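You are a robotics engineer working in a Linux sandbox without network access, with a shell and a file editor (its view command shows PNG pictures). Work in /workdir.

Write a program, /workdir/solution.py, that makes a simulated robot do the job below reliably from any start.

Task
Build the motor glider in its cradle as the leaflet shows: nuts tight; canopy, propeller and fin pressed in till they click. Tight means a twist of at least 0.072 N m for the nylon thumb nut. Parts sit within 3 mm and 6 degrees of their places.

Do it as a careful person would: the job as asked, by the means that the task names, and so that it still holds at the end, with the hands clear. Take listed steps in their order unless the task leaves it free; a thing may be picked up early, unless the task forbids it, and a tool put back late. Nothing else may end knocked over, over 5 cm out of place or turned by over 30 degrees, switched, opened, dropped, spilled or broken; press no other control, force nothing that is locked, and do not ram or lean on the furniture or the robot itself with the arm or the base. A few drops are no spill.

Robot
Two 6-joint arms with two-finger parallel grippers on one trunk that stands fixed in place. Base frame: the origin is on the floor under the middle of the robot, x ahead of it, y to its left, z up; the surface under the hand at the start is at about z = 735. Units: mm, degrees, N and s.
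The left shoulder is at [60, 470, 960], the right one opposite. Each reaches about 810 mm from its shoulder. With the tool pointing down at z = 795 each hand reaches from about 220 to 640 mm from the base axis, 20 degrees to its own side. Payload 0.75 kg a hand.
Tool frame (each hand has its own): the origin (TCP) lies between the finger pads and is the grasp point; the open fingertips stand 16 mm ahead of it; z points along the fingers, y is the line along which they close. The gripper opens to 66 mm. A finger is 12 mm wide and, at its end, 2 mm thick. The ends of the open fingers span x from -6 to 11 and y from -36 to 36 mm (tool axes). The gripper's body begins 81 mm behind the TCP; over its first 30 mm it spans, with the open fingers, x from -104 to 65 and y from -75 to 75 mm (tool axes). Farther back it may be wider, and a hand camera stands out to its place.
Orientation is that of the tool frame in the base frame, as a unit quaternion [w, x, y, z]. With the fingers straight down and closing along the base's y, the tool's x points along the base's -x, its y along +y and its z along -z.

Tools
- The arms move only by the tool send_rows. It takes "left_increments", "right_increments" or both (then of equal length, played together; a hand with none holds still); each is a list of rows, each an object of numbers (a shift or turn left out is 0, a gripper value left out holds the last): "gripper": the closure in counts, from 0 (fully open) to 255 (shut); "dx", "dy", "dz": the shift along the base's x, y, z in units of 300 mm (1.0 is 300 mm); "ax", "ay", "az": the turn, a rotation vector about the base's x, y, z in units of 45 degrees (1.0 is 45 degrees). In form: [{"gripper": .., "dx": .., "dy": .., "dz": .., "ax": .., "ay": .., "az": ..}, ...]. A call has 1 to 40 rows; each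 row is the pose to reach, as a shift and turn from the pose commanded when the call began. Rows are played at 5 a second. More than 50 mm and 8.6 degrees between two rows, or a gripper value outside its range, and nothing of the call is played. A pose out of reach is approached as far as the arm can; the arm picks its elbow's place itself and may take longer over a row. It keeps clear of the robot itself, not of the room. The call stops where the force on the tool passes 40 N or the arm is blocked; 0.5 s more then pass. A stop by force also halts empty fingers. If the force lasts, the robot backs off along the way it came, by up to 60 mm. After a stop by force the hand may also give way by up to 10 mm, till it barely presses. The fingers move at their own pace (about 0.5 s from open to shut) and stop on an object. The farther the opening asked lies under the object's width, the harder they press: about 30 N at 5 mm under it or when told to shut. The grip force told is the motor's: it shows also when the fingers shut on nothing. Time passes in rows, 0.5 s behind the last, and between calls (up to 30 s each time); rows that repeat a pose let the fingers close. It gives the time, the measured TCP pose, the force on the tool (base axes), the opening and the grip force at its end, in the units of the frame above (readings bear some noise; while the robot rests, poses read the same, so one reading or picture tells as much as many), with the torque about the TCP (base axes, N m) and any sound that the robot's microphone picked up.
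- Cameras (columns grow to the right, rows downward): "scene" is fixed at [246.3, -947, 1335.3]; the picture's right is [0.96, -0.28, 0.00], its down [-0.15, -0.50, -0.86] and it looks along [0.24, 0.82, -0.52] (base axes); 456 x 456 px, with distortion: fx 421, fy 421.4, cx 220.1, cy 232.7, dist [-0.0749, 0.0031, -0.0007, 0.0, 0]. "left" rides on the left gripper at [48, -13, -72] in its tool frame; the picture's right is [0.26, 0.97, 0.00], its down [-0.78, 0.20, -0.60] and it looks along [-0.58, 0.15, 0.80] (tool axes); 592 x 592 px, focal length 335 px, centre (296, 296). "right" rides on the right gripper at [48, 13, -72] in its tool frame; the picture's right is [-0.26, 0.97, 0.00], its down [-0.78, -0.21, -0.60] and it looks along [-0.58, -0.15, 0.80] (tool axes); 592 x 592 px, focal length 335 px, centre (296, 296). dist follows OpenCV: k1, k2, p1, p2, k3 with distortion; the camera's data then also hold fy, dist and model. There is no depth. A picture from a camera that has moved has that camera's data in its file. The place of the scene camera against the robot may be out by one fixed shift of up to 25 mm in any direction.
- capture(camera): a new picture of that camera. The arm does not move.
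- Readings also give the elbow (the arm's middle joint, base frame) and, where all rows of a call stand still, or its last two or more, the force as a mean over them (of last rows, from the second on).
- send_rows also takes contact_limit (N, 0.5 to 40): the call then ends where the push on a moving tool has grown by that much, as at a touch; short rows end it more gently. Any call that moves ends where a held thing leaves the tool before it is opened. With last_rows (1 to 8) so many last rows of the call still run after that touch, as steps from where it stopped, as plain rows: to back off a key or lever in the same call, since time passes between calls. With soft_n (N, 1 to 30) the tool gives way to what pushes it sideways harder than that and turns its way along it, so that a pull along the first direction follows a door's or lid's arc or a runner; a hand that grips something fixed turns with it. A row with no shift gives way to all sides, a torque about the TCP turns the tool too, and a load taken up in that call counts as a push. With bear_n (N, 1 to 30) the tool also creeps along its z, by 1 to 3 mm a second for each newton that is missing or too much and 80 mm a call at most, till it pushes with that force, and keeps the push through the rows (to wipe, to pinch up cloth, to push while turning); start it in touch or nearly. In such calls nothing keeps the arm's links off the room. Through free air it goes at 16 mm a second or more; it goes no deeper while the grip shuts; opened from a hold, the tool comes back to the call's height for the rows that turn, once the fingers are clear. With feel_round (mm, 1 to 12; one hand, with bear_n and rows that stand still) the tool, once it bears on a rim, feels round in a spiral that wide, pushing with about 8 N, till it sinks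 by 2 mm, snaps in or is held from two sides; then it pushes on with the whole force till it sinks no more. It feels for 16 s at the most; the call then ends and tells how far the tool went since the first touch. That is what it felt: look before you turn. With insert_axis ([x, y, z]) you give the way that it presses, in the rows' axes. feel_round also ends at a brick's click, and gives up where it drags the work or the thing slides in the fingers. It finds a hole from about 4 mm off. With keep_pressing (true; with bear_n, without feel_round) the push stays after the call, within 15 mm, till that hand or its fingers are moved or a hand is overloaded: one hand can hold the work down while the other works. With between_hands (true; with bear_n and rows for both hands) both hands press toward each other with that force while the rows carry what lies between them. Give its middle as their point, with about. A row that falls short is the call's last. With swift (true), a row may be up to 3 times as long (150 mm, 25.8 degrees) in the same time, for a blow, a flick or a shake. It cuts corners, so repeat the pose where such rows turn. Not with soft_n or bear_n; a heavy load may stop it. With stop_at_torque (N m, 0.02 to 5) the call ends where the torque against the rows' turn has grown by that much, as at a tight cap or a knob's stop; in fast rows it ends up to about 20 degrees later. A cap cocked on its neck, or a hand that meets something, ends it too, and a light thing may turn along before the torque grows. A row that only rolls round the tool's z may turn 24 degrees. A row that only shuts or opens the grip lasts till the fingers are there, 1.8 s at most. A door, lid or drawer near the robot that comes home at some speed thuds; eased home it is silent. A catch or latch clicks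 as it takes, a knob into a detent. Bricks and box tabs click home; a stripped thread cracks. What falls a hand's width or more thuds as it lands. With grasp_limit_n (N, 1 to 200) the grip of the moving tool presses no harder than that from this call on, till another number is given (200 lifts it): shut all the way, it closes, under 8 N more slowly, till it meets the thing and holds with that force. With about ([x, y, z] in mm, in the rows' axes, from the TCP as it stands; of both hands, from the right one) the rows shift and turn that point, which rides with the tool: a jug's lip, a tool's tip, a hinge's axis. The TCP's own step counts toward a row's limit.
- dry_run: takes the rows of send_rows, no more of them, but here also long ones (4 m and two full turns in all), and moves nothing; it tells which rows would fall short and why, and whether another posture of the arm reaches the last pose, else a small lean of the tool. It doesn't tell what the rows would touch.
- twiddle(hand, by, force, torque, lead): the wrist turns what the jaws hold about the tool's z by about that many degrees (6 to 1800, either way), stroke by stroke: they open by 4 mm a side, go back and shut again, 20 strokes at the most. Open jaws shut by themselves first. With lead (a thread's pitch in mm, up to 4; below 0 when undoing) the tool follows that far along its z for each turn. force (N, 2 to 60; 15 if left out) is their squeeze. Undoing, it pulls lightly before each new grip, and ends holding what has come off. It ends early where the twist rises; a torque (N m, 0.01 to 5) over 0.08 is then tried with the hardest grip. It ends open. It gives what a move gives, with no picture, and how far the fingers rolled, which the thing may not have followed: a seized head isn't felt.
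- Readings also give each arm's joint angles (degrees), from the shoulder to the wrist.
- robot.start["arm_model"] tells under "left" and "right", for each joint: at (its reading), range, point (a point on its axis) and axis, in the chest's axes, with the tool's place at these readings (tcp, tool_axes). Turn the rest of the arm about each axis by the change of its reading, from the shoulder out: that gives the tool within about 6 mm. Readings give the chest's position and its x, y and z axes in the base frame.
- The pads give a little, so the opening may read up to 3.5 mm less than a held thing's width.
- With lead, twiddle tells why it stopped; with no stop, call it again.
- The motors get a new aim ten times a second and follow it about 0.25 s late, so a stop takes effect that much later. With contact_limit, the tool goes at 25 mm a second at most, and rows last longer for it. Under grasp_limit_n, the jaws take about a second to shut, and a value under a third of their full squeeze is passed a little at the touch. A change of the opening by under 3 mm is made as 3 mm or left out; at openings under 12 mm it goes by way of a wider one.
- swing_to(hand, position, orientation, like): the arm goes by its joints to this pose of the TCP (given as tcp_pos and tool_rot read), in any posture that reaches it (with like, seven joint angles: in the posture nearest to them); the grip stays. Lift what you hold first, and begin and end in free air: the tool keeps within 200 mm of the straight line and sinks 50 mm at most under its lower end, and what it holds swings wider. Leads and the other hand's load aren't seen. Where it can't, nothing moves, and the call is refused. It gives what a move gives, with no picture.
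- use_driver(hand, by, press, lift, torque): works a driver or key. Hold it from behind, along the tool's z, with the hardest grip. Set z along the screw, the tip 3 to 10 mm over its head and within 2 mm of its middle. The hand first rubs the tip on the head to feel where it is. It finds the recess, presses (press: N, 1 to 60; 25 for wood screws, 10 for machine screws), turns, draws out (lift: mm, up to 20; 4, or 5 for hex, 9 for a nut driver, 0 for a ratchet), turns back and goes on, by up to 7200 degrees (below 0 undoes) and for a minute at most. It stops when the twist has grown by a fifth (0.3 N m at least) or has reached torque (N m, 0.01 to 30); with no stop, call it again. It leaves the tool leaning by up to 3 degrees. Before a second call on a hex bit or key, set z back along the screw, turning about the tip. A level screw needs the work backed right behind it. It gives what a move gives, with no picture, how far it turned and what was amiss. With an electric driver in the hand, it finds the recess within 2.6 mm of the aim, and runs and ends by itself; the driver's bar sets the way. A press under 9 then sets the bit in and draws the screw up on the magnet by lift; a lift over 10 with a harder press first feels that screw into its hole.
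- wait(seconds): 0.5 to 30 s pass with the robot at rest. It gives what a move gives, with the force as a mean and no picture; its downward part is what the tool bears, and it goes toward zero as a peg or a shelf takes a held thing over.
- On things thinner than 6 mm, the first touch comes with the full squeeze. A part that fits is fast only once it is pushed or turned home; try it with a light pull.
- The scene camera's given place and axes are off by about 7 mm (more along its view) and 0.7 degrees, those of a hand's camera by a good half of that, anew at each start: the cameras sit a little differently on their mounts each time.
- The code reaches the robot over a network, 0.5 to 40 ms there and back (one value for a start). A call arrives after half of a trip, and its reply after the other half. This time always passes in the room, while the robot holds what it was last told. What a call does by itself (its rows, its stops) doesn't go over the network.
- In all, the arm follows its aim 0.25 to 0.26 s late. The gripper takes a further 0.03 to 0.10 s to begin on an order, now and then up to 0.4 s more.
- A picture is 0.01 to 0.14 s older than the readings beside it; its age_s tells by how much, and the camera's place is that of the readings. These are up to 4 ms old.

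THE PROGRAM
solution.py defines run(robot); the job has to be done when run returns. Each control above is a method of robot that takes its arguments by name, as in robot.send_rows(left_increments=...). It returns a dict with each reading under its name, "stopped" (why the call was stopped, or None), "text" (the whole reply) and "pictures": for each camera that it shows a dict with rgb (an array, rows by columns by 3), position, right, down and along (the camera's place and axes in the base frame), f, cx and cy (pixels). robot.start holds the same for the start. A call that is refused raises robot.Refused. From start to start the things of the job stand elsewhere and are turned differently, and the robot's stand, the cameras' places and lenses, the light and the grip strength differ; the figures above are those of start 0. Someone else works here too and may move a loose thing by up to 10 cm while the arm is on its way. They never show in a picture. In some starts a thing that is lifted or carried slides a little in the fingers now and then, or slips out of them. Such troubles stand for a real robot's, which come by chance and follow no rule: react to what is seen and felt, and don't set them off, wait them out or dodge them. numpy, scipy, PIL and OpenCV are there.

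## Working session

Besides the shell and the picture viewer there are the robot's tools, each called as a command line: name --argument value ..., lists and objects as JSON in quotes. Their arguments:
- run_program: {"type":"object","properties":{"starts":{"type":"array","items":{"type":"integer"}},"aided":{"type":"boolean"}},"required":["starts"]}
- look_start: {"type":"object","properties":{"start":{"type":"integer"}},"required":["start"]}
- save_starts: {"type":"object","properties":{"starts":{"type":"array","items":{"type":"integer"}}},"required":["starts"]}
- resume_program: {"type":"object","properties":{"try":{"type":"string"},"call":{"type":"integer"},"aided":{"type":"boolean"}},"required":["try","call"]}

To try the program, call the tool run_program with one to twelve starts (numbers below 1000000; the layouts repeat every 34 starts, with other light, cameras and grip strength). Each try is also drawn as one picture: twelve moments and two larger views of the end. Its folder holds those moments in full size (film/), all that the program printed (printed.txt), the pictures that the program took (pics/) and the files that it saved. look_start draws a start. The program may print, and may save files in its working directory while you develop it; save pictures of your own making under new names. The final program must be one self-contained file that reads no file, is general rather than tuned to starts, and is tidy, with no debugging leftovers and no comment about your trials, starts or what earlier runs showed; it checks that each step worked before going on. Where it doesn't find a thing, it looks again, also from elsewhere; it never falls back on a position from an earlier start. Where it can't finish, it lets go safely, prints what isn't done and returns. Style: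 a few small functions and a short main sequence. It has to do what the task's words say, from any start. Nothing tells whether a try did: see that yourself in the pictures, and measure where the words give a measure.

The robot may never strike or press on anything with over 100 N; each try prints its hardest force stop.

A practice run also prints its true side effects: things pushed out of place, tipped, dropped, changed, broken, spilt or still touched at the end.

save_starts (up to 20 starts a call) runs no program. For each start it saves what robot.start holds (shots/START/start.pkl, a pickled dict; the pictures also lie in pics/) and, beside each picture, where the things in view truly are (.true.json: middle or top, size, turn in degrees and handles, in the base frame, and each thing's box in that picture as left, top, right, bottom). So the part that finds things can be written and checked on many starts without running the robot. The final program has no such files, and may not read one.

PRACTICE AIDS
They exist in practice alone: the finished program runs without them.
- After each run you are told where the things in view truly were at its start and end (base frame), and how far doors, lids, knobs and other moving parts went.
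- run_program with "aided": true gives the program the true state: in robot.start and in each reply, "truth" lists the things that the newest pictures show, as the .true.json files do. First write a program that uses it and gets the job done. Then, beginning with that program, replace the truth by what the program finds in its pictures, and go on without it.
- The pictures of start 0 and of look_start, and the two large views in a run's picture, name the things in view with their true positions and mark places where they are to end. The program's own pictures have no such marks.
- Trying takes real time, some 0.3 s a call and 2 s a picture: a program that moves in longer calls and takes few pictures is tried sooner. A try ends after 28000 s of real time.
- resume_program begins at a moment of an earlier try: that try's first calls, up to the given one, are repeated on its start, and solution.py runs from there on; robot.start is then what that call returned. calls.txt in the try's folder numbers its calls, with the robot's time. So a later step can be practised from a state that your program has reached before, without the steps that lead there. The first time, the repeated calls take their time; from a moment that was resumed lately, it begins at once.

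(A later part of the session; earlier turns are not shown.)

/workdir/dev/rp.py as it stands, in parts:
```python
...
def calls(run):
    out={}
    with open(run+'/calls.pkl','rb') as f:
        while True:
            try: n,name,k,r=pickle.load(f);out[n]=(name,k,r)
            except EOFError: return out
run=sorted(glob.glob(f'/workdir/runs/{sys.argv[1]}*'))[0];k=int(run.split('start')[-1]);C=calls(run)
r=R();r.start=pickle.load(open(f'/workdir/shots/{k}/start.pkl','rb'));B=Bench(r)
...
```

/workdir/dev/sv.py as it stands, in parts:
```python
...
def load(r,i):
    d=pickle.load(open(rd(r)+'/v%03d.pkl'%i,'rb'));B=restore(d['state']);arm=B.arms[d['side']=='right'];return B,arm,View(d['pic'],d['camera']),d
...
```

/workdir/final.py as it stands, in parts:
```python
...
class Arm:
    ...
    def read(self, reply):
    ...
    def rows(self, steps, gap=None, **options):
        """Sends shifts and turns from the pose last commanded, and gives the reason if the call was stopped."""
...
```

View /workdir/pics/m.png

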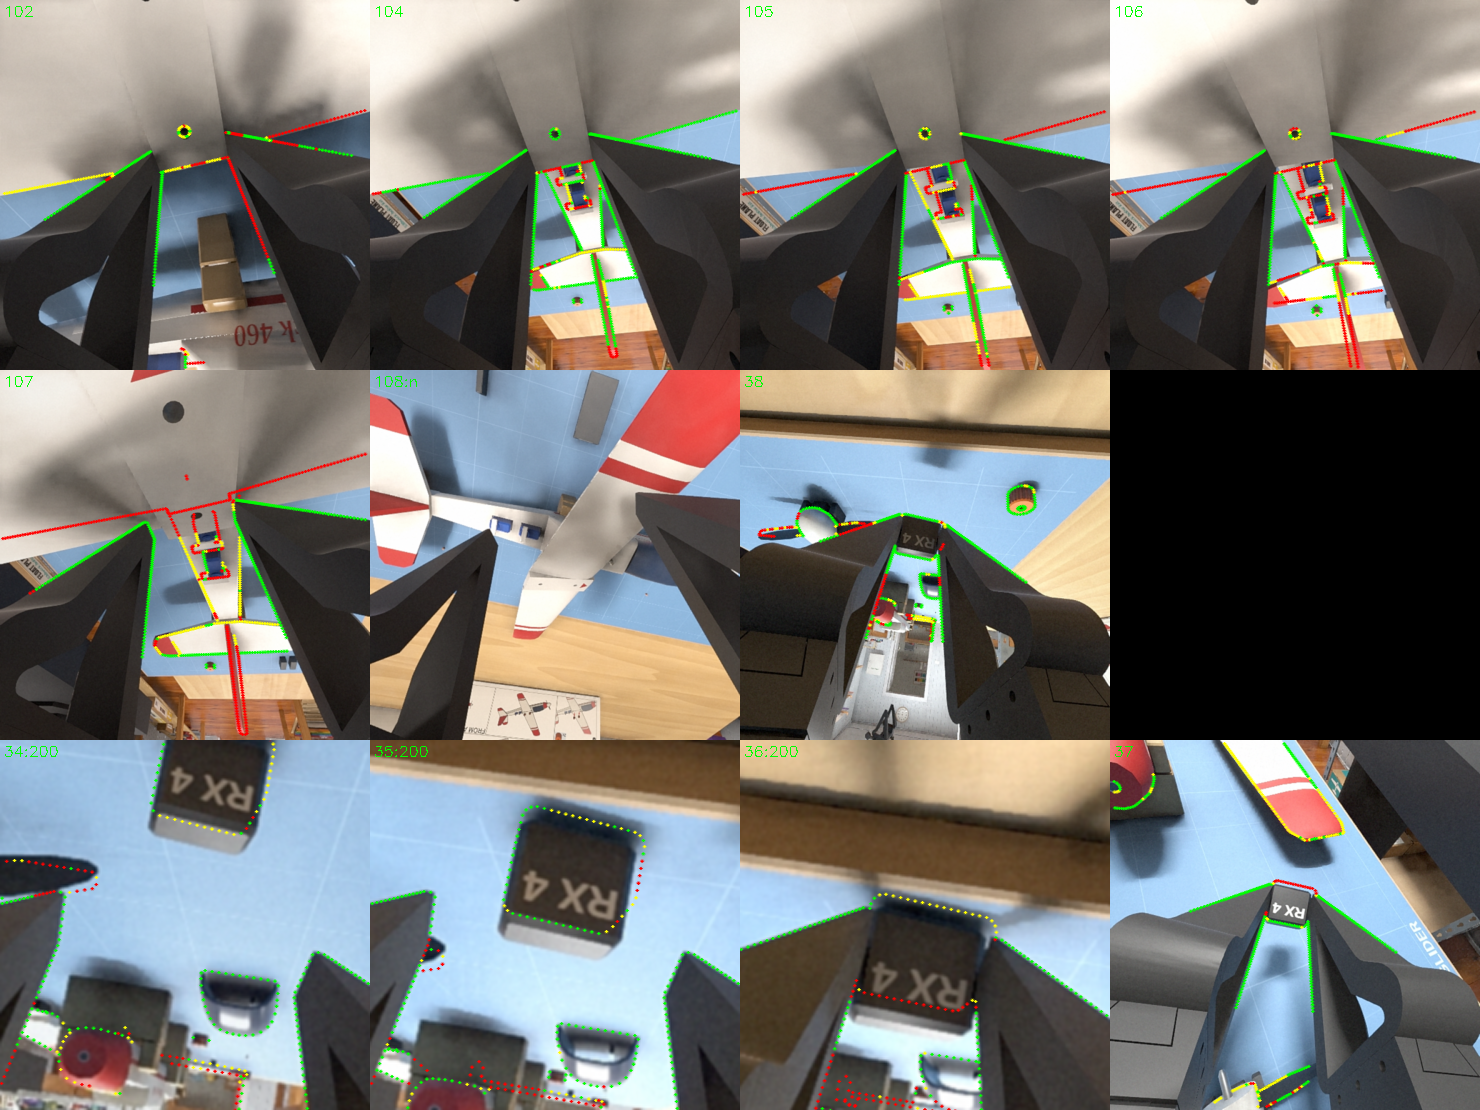

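```bash
cd /workdir; for s in 171 174 176 178 179 180 181; do echo -n "$s: "; grep -E "heard|CHECKPOINT (done|over|on)" runs/046_start$s/log.txt | awk '/CHECKPOINT/{printf "%s ", $5} /heard/{printf "[%s %s] ", $1, $NF}' | sed "s/'//g; s/}//g"; echo; done; for s in 171 179; do W=130 dev/lg 046_start$s 1600 | sed -n '/done5/,/done6/p' | grep -E "poise|seated|TROUBLE|gripped|PLAN" | awk '/poise/{n++; last=$0; next} {if(n){print "  x" n, last; n=0} print}'; done
```

```text
171: over0 done0 over1 done1 over2 done2 over3 done3 over4 [198 snap] done4 over5 [296 snap] done5 over6 over6 over6 over6 over6 done6 over7 [504 snap] done7 over8 over8 done8 over9 on9 on9 done9 over10 on10 done10 
174: over0 done0 over1 done1 over2 done2 over3 done3 over4 [288 snap] done4 over5 [338 snap] done5 over6 [377 pop] [380 snap] over6 done6 
176: over0 done0 over1 done1 over2 done2 over3 over3 done3 over4 [200 snap] done4 over5 [290 snap] done5 over6 done6 over7 [355 snap] done7 over8 [376 pop] [379 pop] [380 snap] 
178: over0 done0 over1 done1 over2 done2 over3 over3 over3 done3 over4 [267 snap] done4 over5 [299 snap] done5 over6 done6 over7 [353 snap] done7 over8 done8 over9 [405 pop] [406 snap] over9 [442 pop] over9 over9 on9 done9 over10 on10 done10 
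179: over0 done0 over1 done1 over2 done2 over3 done3 over4 [190 snap] done4 over5 [227 snap] done5 over6 [265 pop] over6 over6 done6 over7 [324 snap] done7 over8 [343 pop] [345 snap] done8 over9 on9 done9 over10 on10 done10 
180: over0 done0 over1 done1 over2 done2 over3 done3 over4 [206 snap] done4 over5 [290 snap] done5 over6 [330 pop] [333 snap] over6 done6 over7 [366 snap] done7 over8 [386 pop] done8 over9 on9 done9 
181: over0 done0 over1 done1 over2 done2 over3 done3 over4 [177 snap] done4 over5 [208 snap] done5 over6 done6 over7 [280 snap] done7 over8 done8 over9 on9 done9 over10 on10 done10 
301 v87 PLAN tailplane right 6 True 0.00 0.17 [ 16.15 -176.65 63.86]
309 v89 gripped 34.70 29.90 59.30 [ 0.35 -2.23 -0.52] [-1. 0.4 -0.2]
  x3 320 v92 poise 3.21 [-0.44 -0.11 0. ] [-1.6 -1.5 0.3]
323 v93 seated tailplane (108, 332) (308, 332) [ 0.2 -4.21 1.1 5.59 -0.07 0.63]
323 v93 TROUBLE install the tailplane does not sit right
325 v93 PLAN tailplane right 6 True 5.61 0.13 [ 15.27 -176.86 64.03]
334 v95 gripped 0.00 23.40 59.30 [ 2.42 -1.38 1.32] [-0.9 -0.2 0.5]
334 v95 TROUBLE install the tailplane was missed
338 v96 seated tailplane (30, 120) (103, 121) [ 0.88 4.64 -1.97 3.93 -2.58 1.08]
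338 v96 PLAN tailplane right 6 True 4.40 0.71 [ 16.08 -156.85 65.4 ]
347 v98 gripped 0.00 25.30 59.30 [ 1.24 -1.42 -1.44] [-2.4 -1.2 1.5]
347 v98 TROUBLE install the tailplane was missed
351 v99 seated tailplane (14, 146) (146, 152) [-3.13 6.99 -0.45 0.24 -0.29 -0.61]
351 v99 PLAN tailplane right 20 True 0.52 0.71 [ 16.08 -156.85 65.4 ]
359 v101 gripped 60.90 33.70 59.30 [1.08 0.61 0.71] [-1.5 -0.4 1.1]
  x8 374 v104 poise 3.40 [ 0.07 -0.36 0. ] [-1.3 -1.1 1.4]
377 v105 seated tailplane (168, 343) (345, 346) [-0.3 -0.72 4.76 -0.69 0.57 -0.24]
377 v105 TROUBLE install the tailplane does not sit right
379 v105 PLAN tailplane right 6 True 1.23 0.45 [ 12.56 -158.06 63.78]
389 v107 gripped 34.30 30.80 59.30 [-1.06 -1.16 -1.78] [-1.3 -1.1 0.6]
  x8 404 v110 poise 4.33 [ 0.38 -0.01 0. ] [-2.1 -0.2 1.1]
407 v111 seated tailplane (100, 328) (296, 325) [-0.58 4.45 2.75 -0.23 -0.57 0.06]
407 v111 TROUBLE install the tailplane does not sit right
409 v111 PLAN tailplane right 6 True 0.21 0.69 [ 13.53 -156.2 61.26]
417 v113 gripped 57.80 33.60 59.30 [-0.46 -0.46 -1.82] [ 0.3 -0.4 1.3]
421 v115 TROUBLE install the tailplane sits badly in the fingers
431 v116 PLAN tailplane right 6 True 0.33 0.33 [ 13.71 -154.31 64.07]
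439 v118 gripped 34.70 30.80 59.30 [ 1.49 -0.3 -0.28] [-1.4 0.2 0.6]
  x2 448 v121 poise 5.25 [-0.32 -0.35 0. ] [-0.7 -1.4 -0.2]
451 v122 seated tailplane (323, 332) (324, 332) [-0.62 -3.41 0.31 -0.58 -0.69 -0.79]
451 v122 TROUBLE install the tailplane does not sit right
453 v122 PLAN tailplane right 6 True 0.59 0.81 [ 13.33 -154.29 63.73]
461 v124 gripped 57.80 33.20 59.30 [ 1.71 -0.16 0.51] [-1.2 -0.7 0.3]
  x6 475 v127 poise 3.71 [ 0.02 -0.21 0. ] [-1.9 -0.9 0.6]
478 v128 seated tailplane (327, 334) (327, 334) [-0.55 -0.15 0.24 -0.37 -0.62 -0.42]
232 v69 PLAN tailplane right 6 True 0.00 0.04 [ 15.4 -176.72 64.65]
240 v71 gripped 34.60 31.00 59.30 [ 1.9 -1.05 -0.41] [-0.2 0. 2.4]
  x2 250 v74 poise 5.45 [0.05 0.07 0. ] [-2.3 -0.7 1.1]
253 v75 seated tailplane (284, 312) (285, 313) [ 0.32 -3.42 -0.09 -0.65 -0.12 -0.18]
253 v75 TROUBLE install the tailplane does not sit right
255 v75 PLAN tailplane right 4 True 5.09 4.93 [ 14.39 -176.83 63.96]
263 v77 gripped 57.80 33.20 59.30 [-0.23 2.04 0.5 ] [-1. 0.2 1.8]
  x1 271 v80 poise 4.61 [-0.15 -0.18 0. ] [-0.6 -0.3 0.4]
274 v81 seated tailplane (209, 304) (276, 303) [-0.43 -3.61 0.08 -0.05 0.05 -0.45]
274 v81 TROUBLE install the tailplane does not sit right
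276 v81 PLAN tailplane right 6 True 0.05 0.07 [ 14.18 -176.87 63.98]
284 v83 gripped 57.80 32.50 59.30 [-0.44 2.45 0.28] [-1.4 0.1 0.9]
  x2 293 v86 poise 5.04 [-0.3 -0.02 0. ] [-0.3 -0.5 1.3]
296 v87 seated tailplane (281, 309) (281, 309) [-1.63 -0.1 -0.02 -0.25 -0.25 -0.45]
```

```bash
cd /workdir; show(){ echo "== $1 $2"; W=140 dev/lg 046_start$1 2000 | awk -v a=$2 -v b=$3 '$1>=a && $1<=b' | grep -v -E "rehearsed|hint|offset|CHECKP"; }; show 179 263 268; show 179 339 347; show 178 400 408; show 178 438 444; show 180 328 334; show 180 383 390; show 174 375 381; python - <<'EOF'
import pickle
f=open('/workdir/runs/046_start179/calls.pkl','rb')
while True:
    n,name,k,r=pickle.load(f)
    if n==265: print(r.keys());break
import re;print(open('/workdir/runs/046_start179/calls.txt').read().split('\n')[264])
print(r['text'][-600:])
EOF
```

```text
== 179 263
263 v77 gripped 57.80 33.20 59.30 [-0.23 2.04 0.5 ] [-1. 0.2 1.8]
264 v78 load tailplane [(323, 346)] [ 0.52 -0.48 -0.66 -0.86 0.14 -0.15]
265 v78 !!  {'heard': 'pop'}
267 v79 load tailplane [(117, 305), (157, 303)] [-0.08 0.5 -0.32 0.19 0.84 1.34]
267 v79 glider [(114, 122)] [-1.43 -0.98 -0.12 0.03 -0.46 -0.26]
== 179 339
339 v99 load wing [(89, 115), (89, 116)] [-0.04 0.04 0.01 -0.11 -2.46 0.07]
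339 v99 glider [(211, 227)] [ 0.87 -1.06 -0.01 0. -0.04 0.43]
342 v100 load wing [(103, 118)] [-0.02 0.03 -0.06 -0.02 -1.8 -0. ]
342 v100 glider [(213, 244)] [ 0.67 -0.93 0.01 0.01 0.02 0.54]
343 v100 !!  {'heard': 'pop'}
343 v100 peck -0.16 [-0. -0.52 0. ] [-0.6 -1.6 1.7]
344 v101 load wing [(96, 120), (97, 121)] [ 0.09 -0.07 0.26 -0.28 4.3 0.17]
344 v101 glider [(192, 242)] [ 0.7 -0.66 -0.1 0.04 0.04 0.48]
345 v101 !!  {'heard': 'snap'}
345 v101 push 2 -0.39 [-0.31 -0.63 0. ] [-1.9 -0.7 2.8]
== 178 400
401 v114 load nut [(45, 48)] [ 0.06 0.04 -0.41 0.06 -0.06 0. ]
401 v114 glider [(213, 253)] [-0.74 2.45 -0.4 0.05 -0.09 0.24]
402 v114 peck 7.27 [1.01 1.87 0. ] [-4.4 3.9 10.3]
403 v114 peck -1.47 [-1.71 2.56 0. ] [-2.3 3.3 2. ]
404 v115 load nut [(39, 46), (33, 46)] [-0.43 0.01 -0.18 0.01 0.78 0. ]
404 v115 glider [(76, 211), (117, 201)] [ 0.55 -1.28 2.82 -0.21 2.72 -1.56]
405 v115 !!  {'heard': 'pop'}
405 v115 push 2 -5.42 [-1.55 5.62 0. ] [-3.3 6.6 1.8]
406 v115 !!  {'heard': 'snap'}
== 178 438
438 v127 load nut [(45, 46)] [ 0.13 -0. -0.21 -0. 0.08 0. ]
438 v127 glider [(235, 255)] [-0.86 -0.39 -0.14 0.02 -0.82 0.01]
439 v127 peck 7.02 [0.5 0.96 0. ] [-0.9 3. 11.9]
440 v127 peck -0.02 [-0.6 7.77 0. ] [-2.8 5.7 3.3]
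441 v128 load nut [(39, 46), (38, 46)] [ 0.08 -0.02 -0.14 -0.02 0.14 0. ]
441 v128 glider [(213, 231)] [ 2.04 -0.77 -1.37 -0.58 2.43 0.19]
442 v128 !!  {'heard': 'pop'}
442 v128 push 2 -2.78 [2.62 8.52 0. ] [-6.1 11.1 7.2]
== 180 328
328 v104 gripped 58.00 23.80 59.30 [-1.4 2.03 -1.5 ] [-1.8 -0.5 2.4]
329 v105 load tailplane [(358, 379)] [-0.37 -0.43 0.41 0.5 0. -0.38]
330 v105 !!  {'heard': 'pop'}
332 v106 load tailplane [(275, 380), (274, 380)] [-0.02 -0.02 -0.02 -0.14 0.05 0.04]
332 v106 glider [(95, 116)] [-1.39 -0.77 -0.09 0.02 -0.28 -0.16]
333 v106 !!  {'heard': 'snap'}
== 180 383
384 v121 load wing [(111, 144), (113, 146)] [ 0.01 -0.02 -0.04 0.02 -0.13 -0.04]
384 v121 glider [(197, 225)] [ 0.61 0.32 0.05 0. -0. 0.52]
385 v121 peck 3.01 [-0.07 0.59 0. ] [ 0.3 -0.2 0.9]
386 v121 !!  {'heard': 'pop'}
386 v121 peck 4.82 [-0.02 -0.41 0. ] [ 0.5 -1.2 3. ]
387 v121 peck 2.26 [0.37 0.04 0. ] [0.5 0.2 1.2]
388 v122 load wing [(103, 136), (102, 137)] [-0.1 0.06 0.44 -0.75 1.21 0.45]
388 v122 glider [(226, 252)] [ 0.88 0.38 0.88 0.11 -0.06 -0.02]
389 v122 push 2 -2.37 [-1.47 -2.31 0. ] [-0.8 0.3 2.1]
== 174 375
375 v116 gripped 57.70 33.60 59.30 [ 0.42 0.06 -1.14] [-1.7 -0.7 2.1]
376 v117 load tailplane [(338, 364)] [ 0.6 -0.42 -0.63 -0.92 0.28 -0.2 ]
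377 v117 !!  {'heard': 'pop'}
379 v118 load tailplane [(241, 366), (242, 365)] [-0.17 -0. 0.08 0.12 0.07 0.02]
379 v118 glider [(57, 126), (101, 130)] [-0.47 -0.99 -0.11 0.08 -0.9 0.02]
380 v118 !!  {'heard': 'snap'}
dict_keys(['stopped', 'text', 'time', 'left_tcp_pos', 'left_tool_rot', 'left_wrist_force', 'left_moment', 'left_finger_gap', 'left_grip_force', 'left_joint angles', 'left_elbow', 'right_tcp_pos', 'right_tool_rot', 'right_wrist_force', 'right_moment', 'right_finger_gap', 'right_grip_force', 'right_joint angles', 'right_elbow', "right joints allow a turn about the tool's z of", 'chest position', 'chest axes', 'heard'])
265 518.3 s send_rows
ft_grip_force: 0.0
left_joint angles: [7.9, -5.1, 0.0, 90.5, 1.4, 89.4, -0.6]
left_elbow: [91.8, 465.9, 1263.9]
right_tcp_pos: [451.0, -190.6, 836.3]
right_tool_rot: [0.068, -0.065, 0.995, -0.035]
right_wrist_force: [1.7, 2.1, -3.2]
right_moment: [0.07, -0.09, -0.06]
right_finger_gap: 57.8
right_grip_force: 33.3
right_joint angles: [38.8, 31.3, 0.0, 89.1, -9.3, 55.9, 36.2]
right_elbow: [221.0, -341.2, 1184.8]
right joints allow a turn about the tool's z of: [140.0, -210.0]
chest position: [0.1, 0.1, 960.0]
chest axes: [[1.0, 0.0, -0.0001], [0.0, 1.0, -0.0001], [0.0001, 0.0001, 1.0]]
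heard: pop
```

```bash
cd /workdir/dev; python sv.py 046_start179 s490 74 75:n 76:n 78 81:n 87:n; python - <<'EOF'
from sv import *
for r,vs in (('046_start179',(74,75,76,77,78,80,81,82,86,87)),('046_start171',(92,93,94,96,99,105,111,122,128))):
  for i in vs:
    B,arm,v,d=load(r,i);T=d['truth'];b=T['blue project board'][0];t=T['glider tailplane'][0];f=T.get('glider fuselage',[{}])[0]
    print(r[-3:],i,t['centre'],t['foot_top_z'],t['tilt'],t['yaw'],'| fus',f.get('centre'),f.get('foot_top_z'),'| board',b['centre'],b['yaw'],'est fus y %.1f'%B.fuselage[1,3])
EOF
```

```text
179 74 [450.0, -193.0, 825.0] [820.0, 829.0] 1 -88.0 | fus [441.0, -21.0, 815.0] [783.0, 847.0] | board [426.0, -18.0, 771.0] -87.0 est fus y -0.8
179 75 [450.0, -197.0, 814.0] [811.0, 816.0] 0 -87.0 | fus [441.0, -21.0, 815.0] [783.0, 847.0] | board [426.0, -18.0, 771.0] -87.0 est fus y -0.8
179 76 [450.0, -197.0, 814.0] [811.0, 816.0] 0 -87.0 | fus [441.0, -21.0, 815.0] [783.0, 847.0] | board [426.0, -18.0, 771.0] -87.0 est fus y -0.8
179 77 [450.0, -197.0, 814.0] [811.0, 816.0] 0 -87.0 | fus [441.0, -21.0, 815.0] [783.0, 847.0] | board [426.0, -18.0, 771.0] -87.0 est fus y -0.8
179 78 [449.0, -195.0, 814.0] [811.0, 817.0] 1 -87.0 | fus [441.0, -23.0, 815.0] [783.0, 847.0] | board [426.0, -20.0, 771.0] -87.0 est fus y -0.8
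179 80 [449.0, -196.0, 821.0] [817.0, 825.0] 1 -90.0 | fus [441.0, -23.0, 815.0] [783.0, 847.0] | board [426.0, -20.0, 771.0] -87.0 est fus y -0.9
179 81 [449.0, -199.0, 814.0] [811.0, 816.0] 0 -88.0 | fus [441.0, -23.0, 815.0] [783.0, 847.0] | board [426.0, -20.0, 771.0] -87.0 est fus y -0.9
179 82 [449.0, -199.0, 814.0] [811.0, 816.0] 0 -88.0 | fus [441.0, -23.0, 815.0] [783.0, 847.0] | board [426.0, -20.0, 771.0] -87.0 est fus y -0.9
179 86 [448.0, -196.0, 823.0] [820.0, 827.0] 1 -87.0 | fus [441.0, -24.0, 815.0] [783.0, 847.0] | board [426.0, -21.0, 771.0] -87.0 est fus y -0.9
179 87 [447.0, -196.0, 813.0] [811.0, 816.0] 0 -88.0 | fus [441.0, -24.0, 815.0] [783.0, 847.0] | board [426.0, -21.0, 771.0] -87.0 est fus y -0.9
171 92 [450.0, -243.0, 825.0] [821.0, 829.0] 1 -90.0 | fus [447.0, -72.0, 815.0] [783.0, 847.0] | board [431.0, -68.0, 771.0] -89.0 est fus y -0.9
171 93 [449.0, -248.0, 815.0] [810.0, 820.0] 5 -89.0 | fus [447.0, -72.0, 815.0] [783.0, 847.0] | board [431.0, -68.0, 771.0] -89.0 est fus y -0.8
171 94 [449.0, -248.0, 815.0] [810.0, 820.0] 5 -89.0 | fus [447.0, -72.0, 815.0] [783.0, 847.0] | board [431.0, -68.0, 771.0] -89.0 est fus y -0.8
171 96 [450.0, -219.0, 813.0] [811.0, 816.0] 0 -89.0 | fus [447.0, -47.0, 815.0] [783.0, 847.0] | board [431.0, -68.0, 771.0] -89.0 est fus y -0.8
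171 99 [447.0, -217.0, 813.0] [811.0, 816.0] 0 -89.0 | fus [446.0, -44.0, 815.0] [783.0, 847.0] | board [431.0, -68.0, 771.0] -89.0 est fus y 19.2
171 105 [446.0, -226.0, 818.0] [814.0, 822.0] 1 -90.0 | fus [446.0, -46.0, 815.0] [783.0, 847.0] | board [431.0, -68.0, 771.0] -89.0 est fus y 17.0
171 111 [446.0, -219.0, 813.0] [811.0, 816.0] 0 -90.0 | fus [446.0, -47.0, 815.0] [783.0, 847.0] | board [431.0, -68.0, 771.0] -89.0 est fus y 14.9
171 122 [446.0, -225.0, 814.0] [811.0, 816.0] 0 -90.0 | fus [446.0, -50.0, 815.0] [783.0, 847.0] | board [431.0, -68.0, 771.0] -89.0 est fus y 21.9
171 128 [446.0, -227.0, 813.0] [811.0, 816.0] 0 -90.0 | fus [446.0, -55.0, 815.0] [783.0, 847.0] | board [431.0, -68.0, 771.0] -89.0 est fus y 16.1
```

View /workdir/pics/m.png

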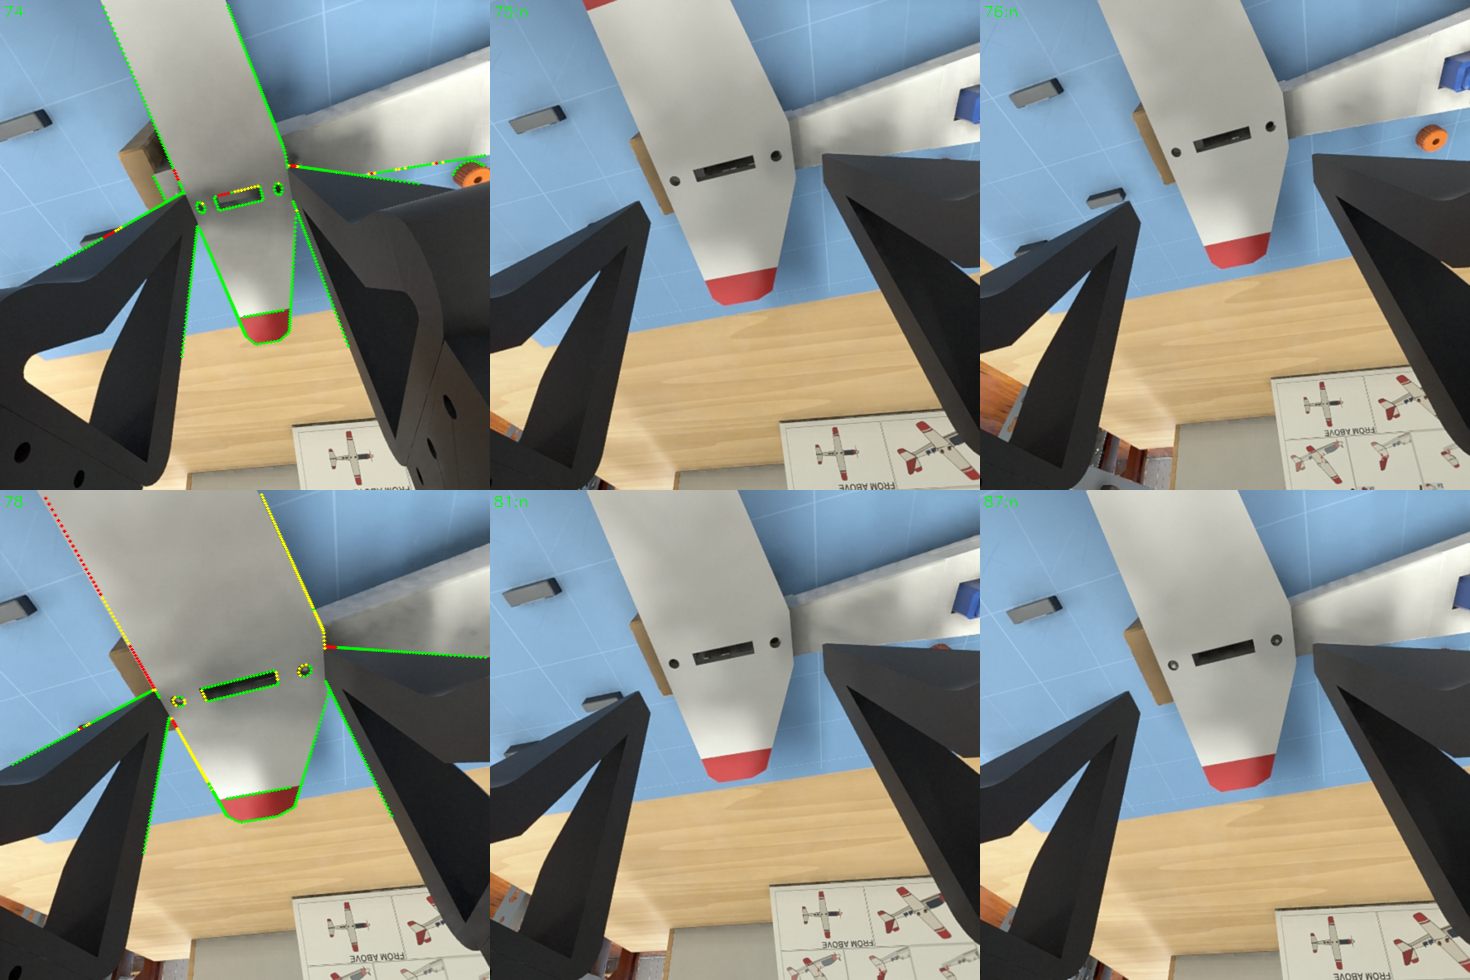

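```bash
cd /workdir; for d in runs/04[0-6]_start*; do [ -f $d/log.txt ] && grep -q "seated tailplane" $d/log.txt && { echo "$d"; grep -E "poise|seated tailplane|gripped.*59.30|load tailplane" $d/log.txt | sed 's/  */ /g' | awk '/gripped/{g=$5} /poise/{n++; last=$5" "$6" "$7" "$8" "$9} /seated/{ if(n) {printf "   gap %s x%d poise %s ->", g,n,last; for(i=10;i<=NF;i++) printf " %s",$i; print ""; n=0} }' | head -3; }; done
```

```text
runs/041_start22
runs/041_start25
runs/042_start40
runs/043_start40
   gap 34.60 x6 poise 3.76 [ 0.12 -0.38 0. -> [ 0.26 0.37 0.11 0.02 -0.04 -0.25]
runs/043_start54
   gap 35.30 x3 poise 5.15 [ 1.34 -0.19 0. -> [ 0.62 0.34 -0.18 -0.14 0.21 -0.14]
runs/043_start57
   gap 35.10 x3 poise 4.75 [0.09 1.16 0. ] -> [ 0.27 0.52 -0.05 -0.15 0.15 0.07]
runs/043_start74
   gap 35.10 x5 poise 5.31 [1.41 0.78 0. ] -> [ 0.76 0.54 -0.06 0.18 0.31 0.86]
runs/044_start45
   gap 34.50 x2 poise 3.83 [-0.32 0.11 0. ] -> [ 0.1 0.7 -0.23 -0.13 0.21 0.11]
runs/044_start46
   gap 35.50 x5 poise 3.83 [-0.28 -0.26 0. ] -> [-0.75 0.55 -0.06 -0.2 -0.35 -0.34]
runs/046_start171
   gap 34.70 x3 poise 3.21 [-0.44 -0.11 0. ] -> [ 0.2 -4.21 1.1 5.59 -0.07 0.63]
   gap 60.90 x8 poise 3.40 [ 0.07 -0.36 0. -> [-0.3 -0.72 4.76 -0.69 0.57 -0.24]
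   gap 34.30 x8 poise 4.33 [ 0.38 -0.01 0. -> [-0.58 4.45 2.75 -0.23 -0.57 0.06]
runs/046_start174
   gap 34.50 x1 poise 5.17 [-0.28 0.04 0. ] -> [-0.31 -4.69 -0.19 -0.21 0.18 0.26]
   gap 57.70 x5 poise 4.79 [-0. -0.14 0. ] -> [ 0.68 0.09 -0.07 0.07 0.2 0.23]
runs/046_start176
   gap 34.80 x2 poise 5.69 [-0.21 -0.19 0. ] -> [ 0.51 -3.34 0.02 -0.19 0.22 0.42]
runs/046_start178
   gap 36.00 x5 poise 4.33 [ 0.32 -0.54 0. -> [ 0.5 0.24 0.06 0.11 -0.05 0.19]
runs/046_start179
   gap 34.60 x2 poise 5.45 [0.05 0.07 0. ] -> [ 0.32 -3.42 -0.09 -0.65 -0.12 -0.18]
   gap 57.80 x1 poise 4.61 [-0.15 -0.18 0. ] -> [-0.43 -3.61 0.08 -0.05 0.05 -0.45]
   gap 57.80 x2 poise 5.04 [-0.3 -0.02 0. ] -> [-1.63 -0.1 -0.02 -0.25 -0.25 -0.45]
runs/046_start180
   gap 36.60 x3 poise 5.49 [-0.35 0.45 0. ] -> [ 0.05 -2.45 -0.03 -0.5 -0.15 -0.46]
   gap 58.00 x3 poise 2.71 [-0.45 -0.19 0. ] -> [-0.39 -0.07 0.01 -0.28 -0.3 0.26]
runs/046_start181
   gap 34.60 x7 poise 4.25 [-0.41 -0.03 0. ] -> [ 0.27 -3.71 -0.03 -0.39 0.33 0.31]
```

```bash
cd /workdir; cat > dev/calls.py <<'EOF'
import pickle,sys,glob,numpy as np
np.set_printoptions(precision=1,suppress=True,linewidth=200)
def calls(run):
    f=open(glob.glob(f'/workdir/runs/{run}*')[0]+'/calls.pkl','rb');out={}
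    while True:
        try: n,name,k,r=pickle.load(f);out[n]=(name,k,r)
        except EOFError: return out
if __name__=='__main__':
    C=calls(sys.argv[1])
    for n in range(int(sys.argv[2]),int(sys.argv[3])+1):
        if n not in C: continue
        name,k,r=C[n];s='left' if 'left_increments' in k else 'right';rows=k.get(s+'_increments',[{}]);l=rows[-1]
        print(n,r['time'],s[0],len(rows),np.array([l.get(a,0)*300 for a in('dx','dy','dz')]),'g',l.get('gripper'),{a:b for a,b in k.items() if 'incr' not in a},'->',r[s+'_tcp_pos'],r[s+'_finger_gap'],r[s+'_grip_force'],r[s+'_wrist_force'],(r['stopped'] or '')[:60],r.get('heard',''))
EOF
for r in 044_start45 043_start54 046_start179 046_start174 046_start178; do n=$(grep -m1 "seated tailplane" runs/$r/log.txt | cut -d' ' -f1); echo $r; python dev/calls.py $r $((n-3)) $n; grep -B12 -m1 "seated tailplane" runs/$r/log.txt | grep -E "glider|load" | cut -c1-120| tail -3; done; diff <(sed -n '/^def release/,/^def look_at/p;/^def poise/,/^def press/p' src_bak6/h_job.py) <(sed -n '/^def release/,/^def look_at/p;/^def poise/,/^def press/p' src/h_job.py)
```

```text
044_start45
99 172.4 r 6 [ 0.1  0.1 34.9] g None {} -> [439.1, -200.2, 857.3] 65.7 0.1 [-1.2, -0.9, -1.0]  
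101 172s v31 glider 48 52 [ 0.26 -0.95 0.05 0.01 -0.22 -0.11]
043_start54
39 55.8 r 6 [ 0.1 -0.1 35. ] g None {} -> [474.8, -249.8, 860.6] 66.1 0.1 [0.0, 0.6, -0.5]  
41 56s v15 glider 59 59 [ 0.33 0.43 0.06 0.01 -0.2 -0.07]
046_start179
250 499.3 r 11 [1.1 1.  1.6] g None {} -> [454.2, -190.2, 830.9] 34.6 30.9 [-2.3, -0.7, 1.1]  
251 500.2 r 1 [0. 0. 0.] g 0 {'grasp_limit_n': 200} -> [453.9, -190.5, 829.8] 65.7 0.1 [-2.6, -1.5, 1.1]  
252 501.9 r 6 [ 0.4 -0.1 35. ] g None {} -> [453.9, -191.2, 856.8] 65.7 0.0 [0.8, 0.3, -1.5]  
248 494s v74 load tailplane [(298, 306)] [ 0.11 0. 0. 0.13 -0.04 -0.02]
248 494s v74 glider [(30, 38), (35, 39)] [-0.6 -0.84 -0.06 -0. 0.1 0.01]
253 502s v75 glider [(45, 45)] [-0.6 -0.83 -0.04 0. 0.07 -0.05]
046_start174
361 730.3 r 11 [ 0.2  1.3 -6.8] g None {} -> [442.3, -196.1, 833.4] 34.5 31.1 [-1.7, -1.8, 1.9]  
362 731.2 r 1 [0. 0. 0.] g 0 {'grasp_limit_n': 200} -> [441.1, -197.0, 831.0] 65.5 0.0 [-2.8, -1.7, 0.3]  
363 733.0 r 6 [ 0.1 -0.1 34.9] g None {} -> [441.8, -196.7, 857.8] 65.5 0.1 [2.5, 1.1, -1.1]  
360 727s v113 load tailplane [(298, 320)] [ 0.04 0.01 -0.03 0.09 -0.01 0. ]
360 727s v113 glider [(22, 37), (23, 38)] [ 0.57 4.08 0.06 0. -0.11 -0.03]
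364 733s v114 glider [(30, 31)] [ 0.67 3.8 0.06 0. -0.16 -0.05]
046_start178
327 646.7 r 11 [-0.1  0.1 -2. ] g None {} -> [437.9, -103.9, 834.3] 36.0 23.1 [-2.0, -1.1, 0.8]  
328 647.6 r 1 [0. 0. 0.] g 0 {'grasp_limit_n': 200} -> [438.4, -103.3, 833.4] 66.0 0.1 [-0.2, -0.6, 0.6]  
329 649.3 r 6 [ 0.1  0.  35. ] g None {} -> [437.5, -104.0, 858.2] 66.0 0.1 [0.7, 0.8, -0.1]  
322 633s v94 load tailplane [(292, 314)] [ 0.05 -0. -0.02 -0.02 0. 0.03]
322 633s v94 glider [(29, 43), (28, 43)] [-0.44 -0.89 -0.04 -0. 0.1 0.06]
330 649s v95 glider [(33, 35)] [-0.51 -0.83 -0.04 0. 0.08 -0.03]
```

```bash
cd /workdir; cat > dev/tl.py <<'EOF'
"""tl.py run name...: truth of some things relative to the fuselage (board axes), whenever it changes"""
import pickle,sys,glob,numpy as np
d=glob.glob(f'/workdir/runs/{sys.argv[1]}*')[0];last={};raw={}
for f in sorted(glob.glob(d+'/v*.pkl')):
    D=pickle.load(open(f,'rb'));T=D['truth']
    if 'glider fuselage' not in T or 'blue project board' not in T: continue
    b=T['blue project board'][0];F=T['glider fuselage'][0];a=np.radians(b['yaw']+90);R=np.array([[np.cos(a),np.sin(a)],[-np.sin(a),np.cos(a)]]);out=''
    for n in sys.argv[2:]:
        for name,l in T.items():
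            if n in name:
                t=l[0];o=b if n=='fusel' else F
                if raw.get(n)==t: continue
                raw[n]=t;v=np.r_[R@np.subtract(t['centre'][:2],o['centre'][:2]),np.array(t['foot_top_z'])-747,t['tilt']]
                if (n=='fusel' or v[2]>35 and abs(v[0])<30) and (n not in last or np.abs(v-last[n])[[0,1,2,3]].max()>(1.9 if n!='canopy' else 1.5)): last[n]=v;out+=' %s %s'%(n[:4],v.round().astype(int).tolist())
    if out: print(f[-7:-4],D['n'],out,'| est %.1f'%D['state']['fuselage'][1,3])
EOF
for s in 179 180; do echo == $s; python dev/tl.py 046_start$s fusel canopy "glider fin" "glider prop" | cut -c1-130| tail -n 22; done
```

```text
== 179
027 69  fuse [13, -4, 35, 101, 3] | est -1.9
028 74  fuse [15, -4, 36, 100, 0] | est -1.2
037 105  fuse [15, -2, 36, 100, 0] | est -0.3
058 183  cano [-26, 126, 110, 136, 1] | est 1.6
059 186  cano [0, 126, 87, 113, 0] | est 3.7
060 188  cano [2, 128, 73, 100, 1] | est 3.7
061 195  cano [1, 126, 64, 89, 0] | est 3.7
065 212  glid [-1, 234, 59, 92, 86] | est 3.7
066 215  glid [2, 233, 41, 72, 87] | est 2.6
067 217  fuse [15, -4, 36, 100, 0] glid [3, 224, 41, 72, 87] | est 2.2
068 220  glid [3, 225, 39, 70, 87] | est -0.9
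069 222  glid [2, 220, 42, 72, 87] | est -1.2
070 234  glid [2, 214, 42, 70, 90] | est -0.7
091 310  glid [2, -181, 100, 186, 1] | est -0.8
092 313  glid [-2, -176, 75, 160, 1] | est -1.1
093 317  fuse [16, -2, 34, 99, 0] glid [-4, -179, 64, 149, 2] glid [-1, 214, 40, 67, 90] | est -1.0
094 320  fuse [16, -2, 32, 99, 0] cano [0, 126, 61, 87, 0] glid [2, -175, 59, 143, 0] glid [-1, 214, 38, 66, 90] | est 1.6
095 322  fuse [16, -4, 36, 100, 0] cano [0, 126, 65, 90, 0] glid [1, -175, 54, 138, 0] glid [-1, 214, 42, 70, 90] | est 2.3
111 402  fuse [15, -2, 36, 100, 0] glid [-1, -175, 53, 137, 0] | est 0.3
113 417  fuse [15, -4, 36, 100, 0] glid [1, 214, 42, 70, 90] | est -0.3
114 425  glid [1, -175, 53, 137, 0] | est -0.3
123 475  glid [-1, -176, 53, 137, 0] | est 0.4
== 180
069 198  cano [-28, 130, 119, 147, 2] | est -0.8
070 201  cano [-2, 128, 85, 111, 1] | est -0.6
071 203  cano [-1, 129, 71, 97, 1] | est -0.6
072 212  cano [-1, 126, 64, 89, 0] | est -0.3
094 280  glid [-1, 300, 66, 93, 90] | est -0.3
095 283  glid [-1, 233, 42, 69, 90] | est 0.4
096 286  glid [0, 220, 41, 70, 93] | est 0.3
097 297  glid [1, 215, 42, 70, 90] | est 0.0
105 329  glid [-2, 214, 42, 69, 90] | est -0.5
112 353  glid [2, -179, 98, 184, 1] | est -0.7
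113 356  glid [0, -176, 75, 160, 1] | est -1.0
114 359  fuse [15, -4, 33, 99, 0] cano [-1, 125, 61, 86, 0] glid [-2, -177, 64, 149, 2] glid [-1, 214, 39, 66, 90] | est -1.0
115 361  glid [1, -176, 63, 148, 1] glid [-4, 214, 39, 66, 90] | est 0.3
116 364  fuse [16, -3, 35, 100, 0] cano [-2, 125, 63, 88, 0] glid [3, -176, 55, 139, 1] glid [-4, 214, 42, 68, 90] | est 1.4
117 371  glid [3, -175, 53, 137, 0] glid [-3, 215, 42, 70, 90] | est 0.3
122 388  fuse [16, -5, 36, 100, 0] glid [1, -175, 53, 137, 0] glid [-1, 215, 42, 70, 90] | est 0.3
123 393  cano [1, 126, 64, 89, 0] | est 0.6
132 444  cano [8, 126, 54, 92, 15] | est -1.2
133 459  glid [3, -175, 53, 137, 0] glid [-4, 214, 42, 70, 90] | est -1.2
134 467  glid [1, -175, 53, 137, 0] glid [-2, 214, 42, 70, 90] | est -0.2
136 480  glid [-1, -175, 53, 137, 0] glid [0, 214, 42, 70, 90] | est -0.2
137 490  glid [2, -175, 53, 137, 0] glid [-2, 214, 42, 70, 90] | est -0.2
```

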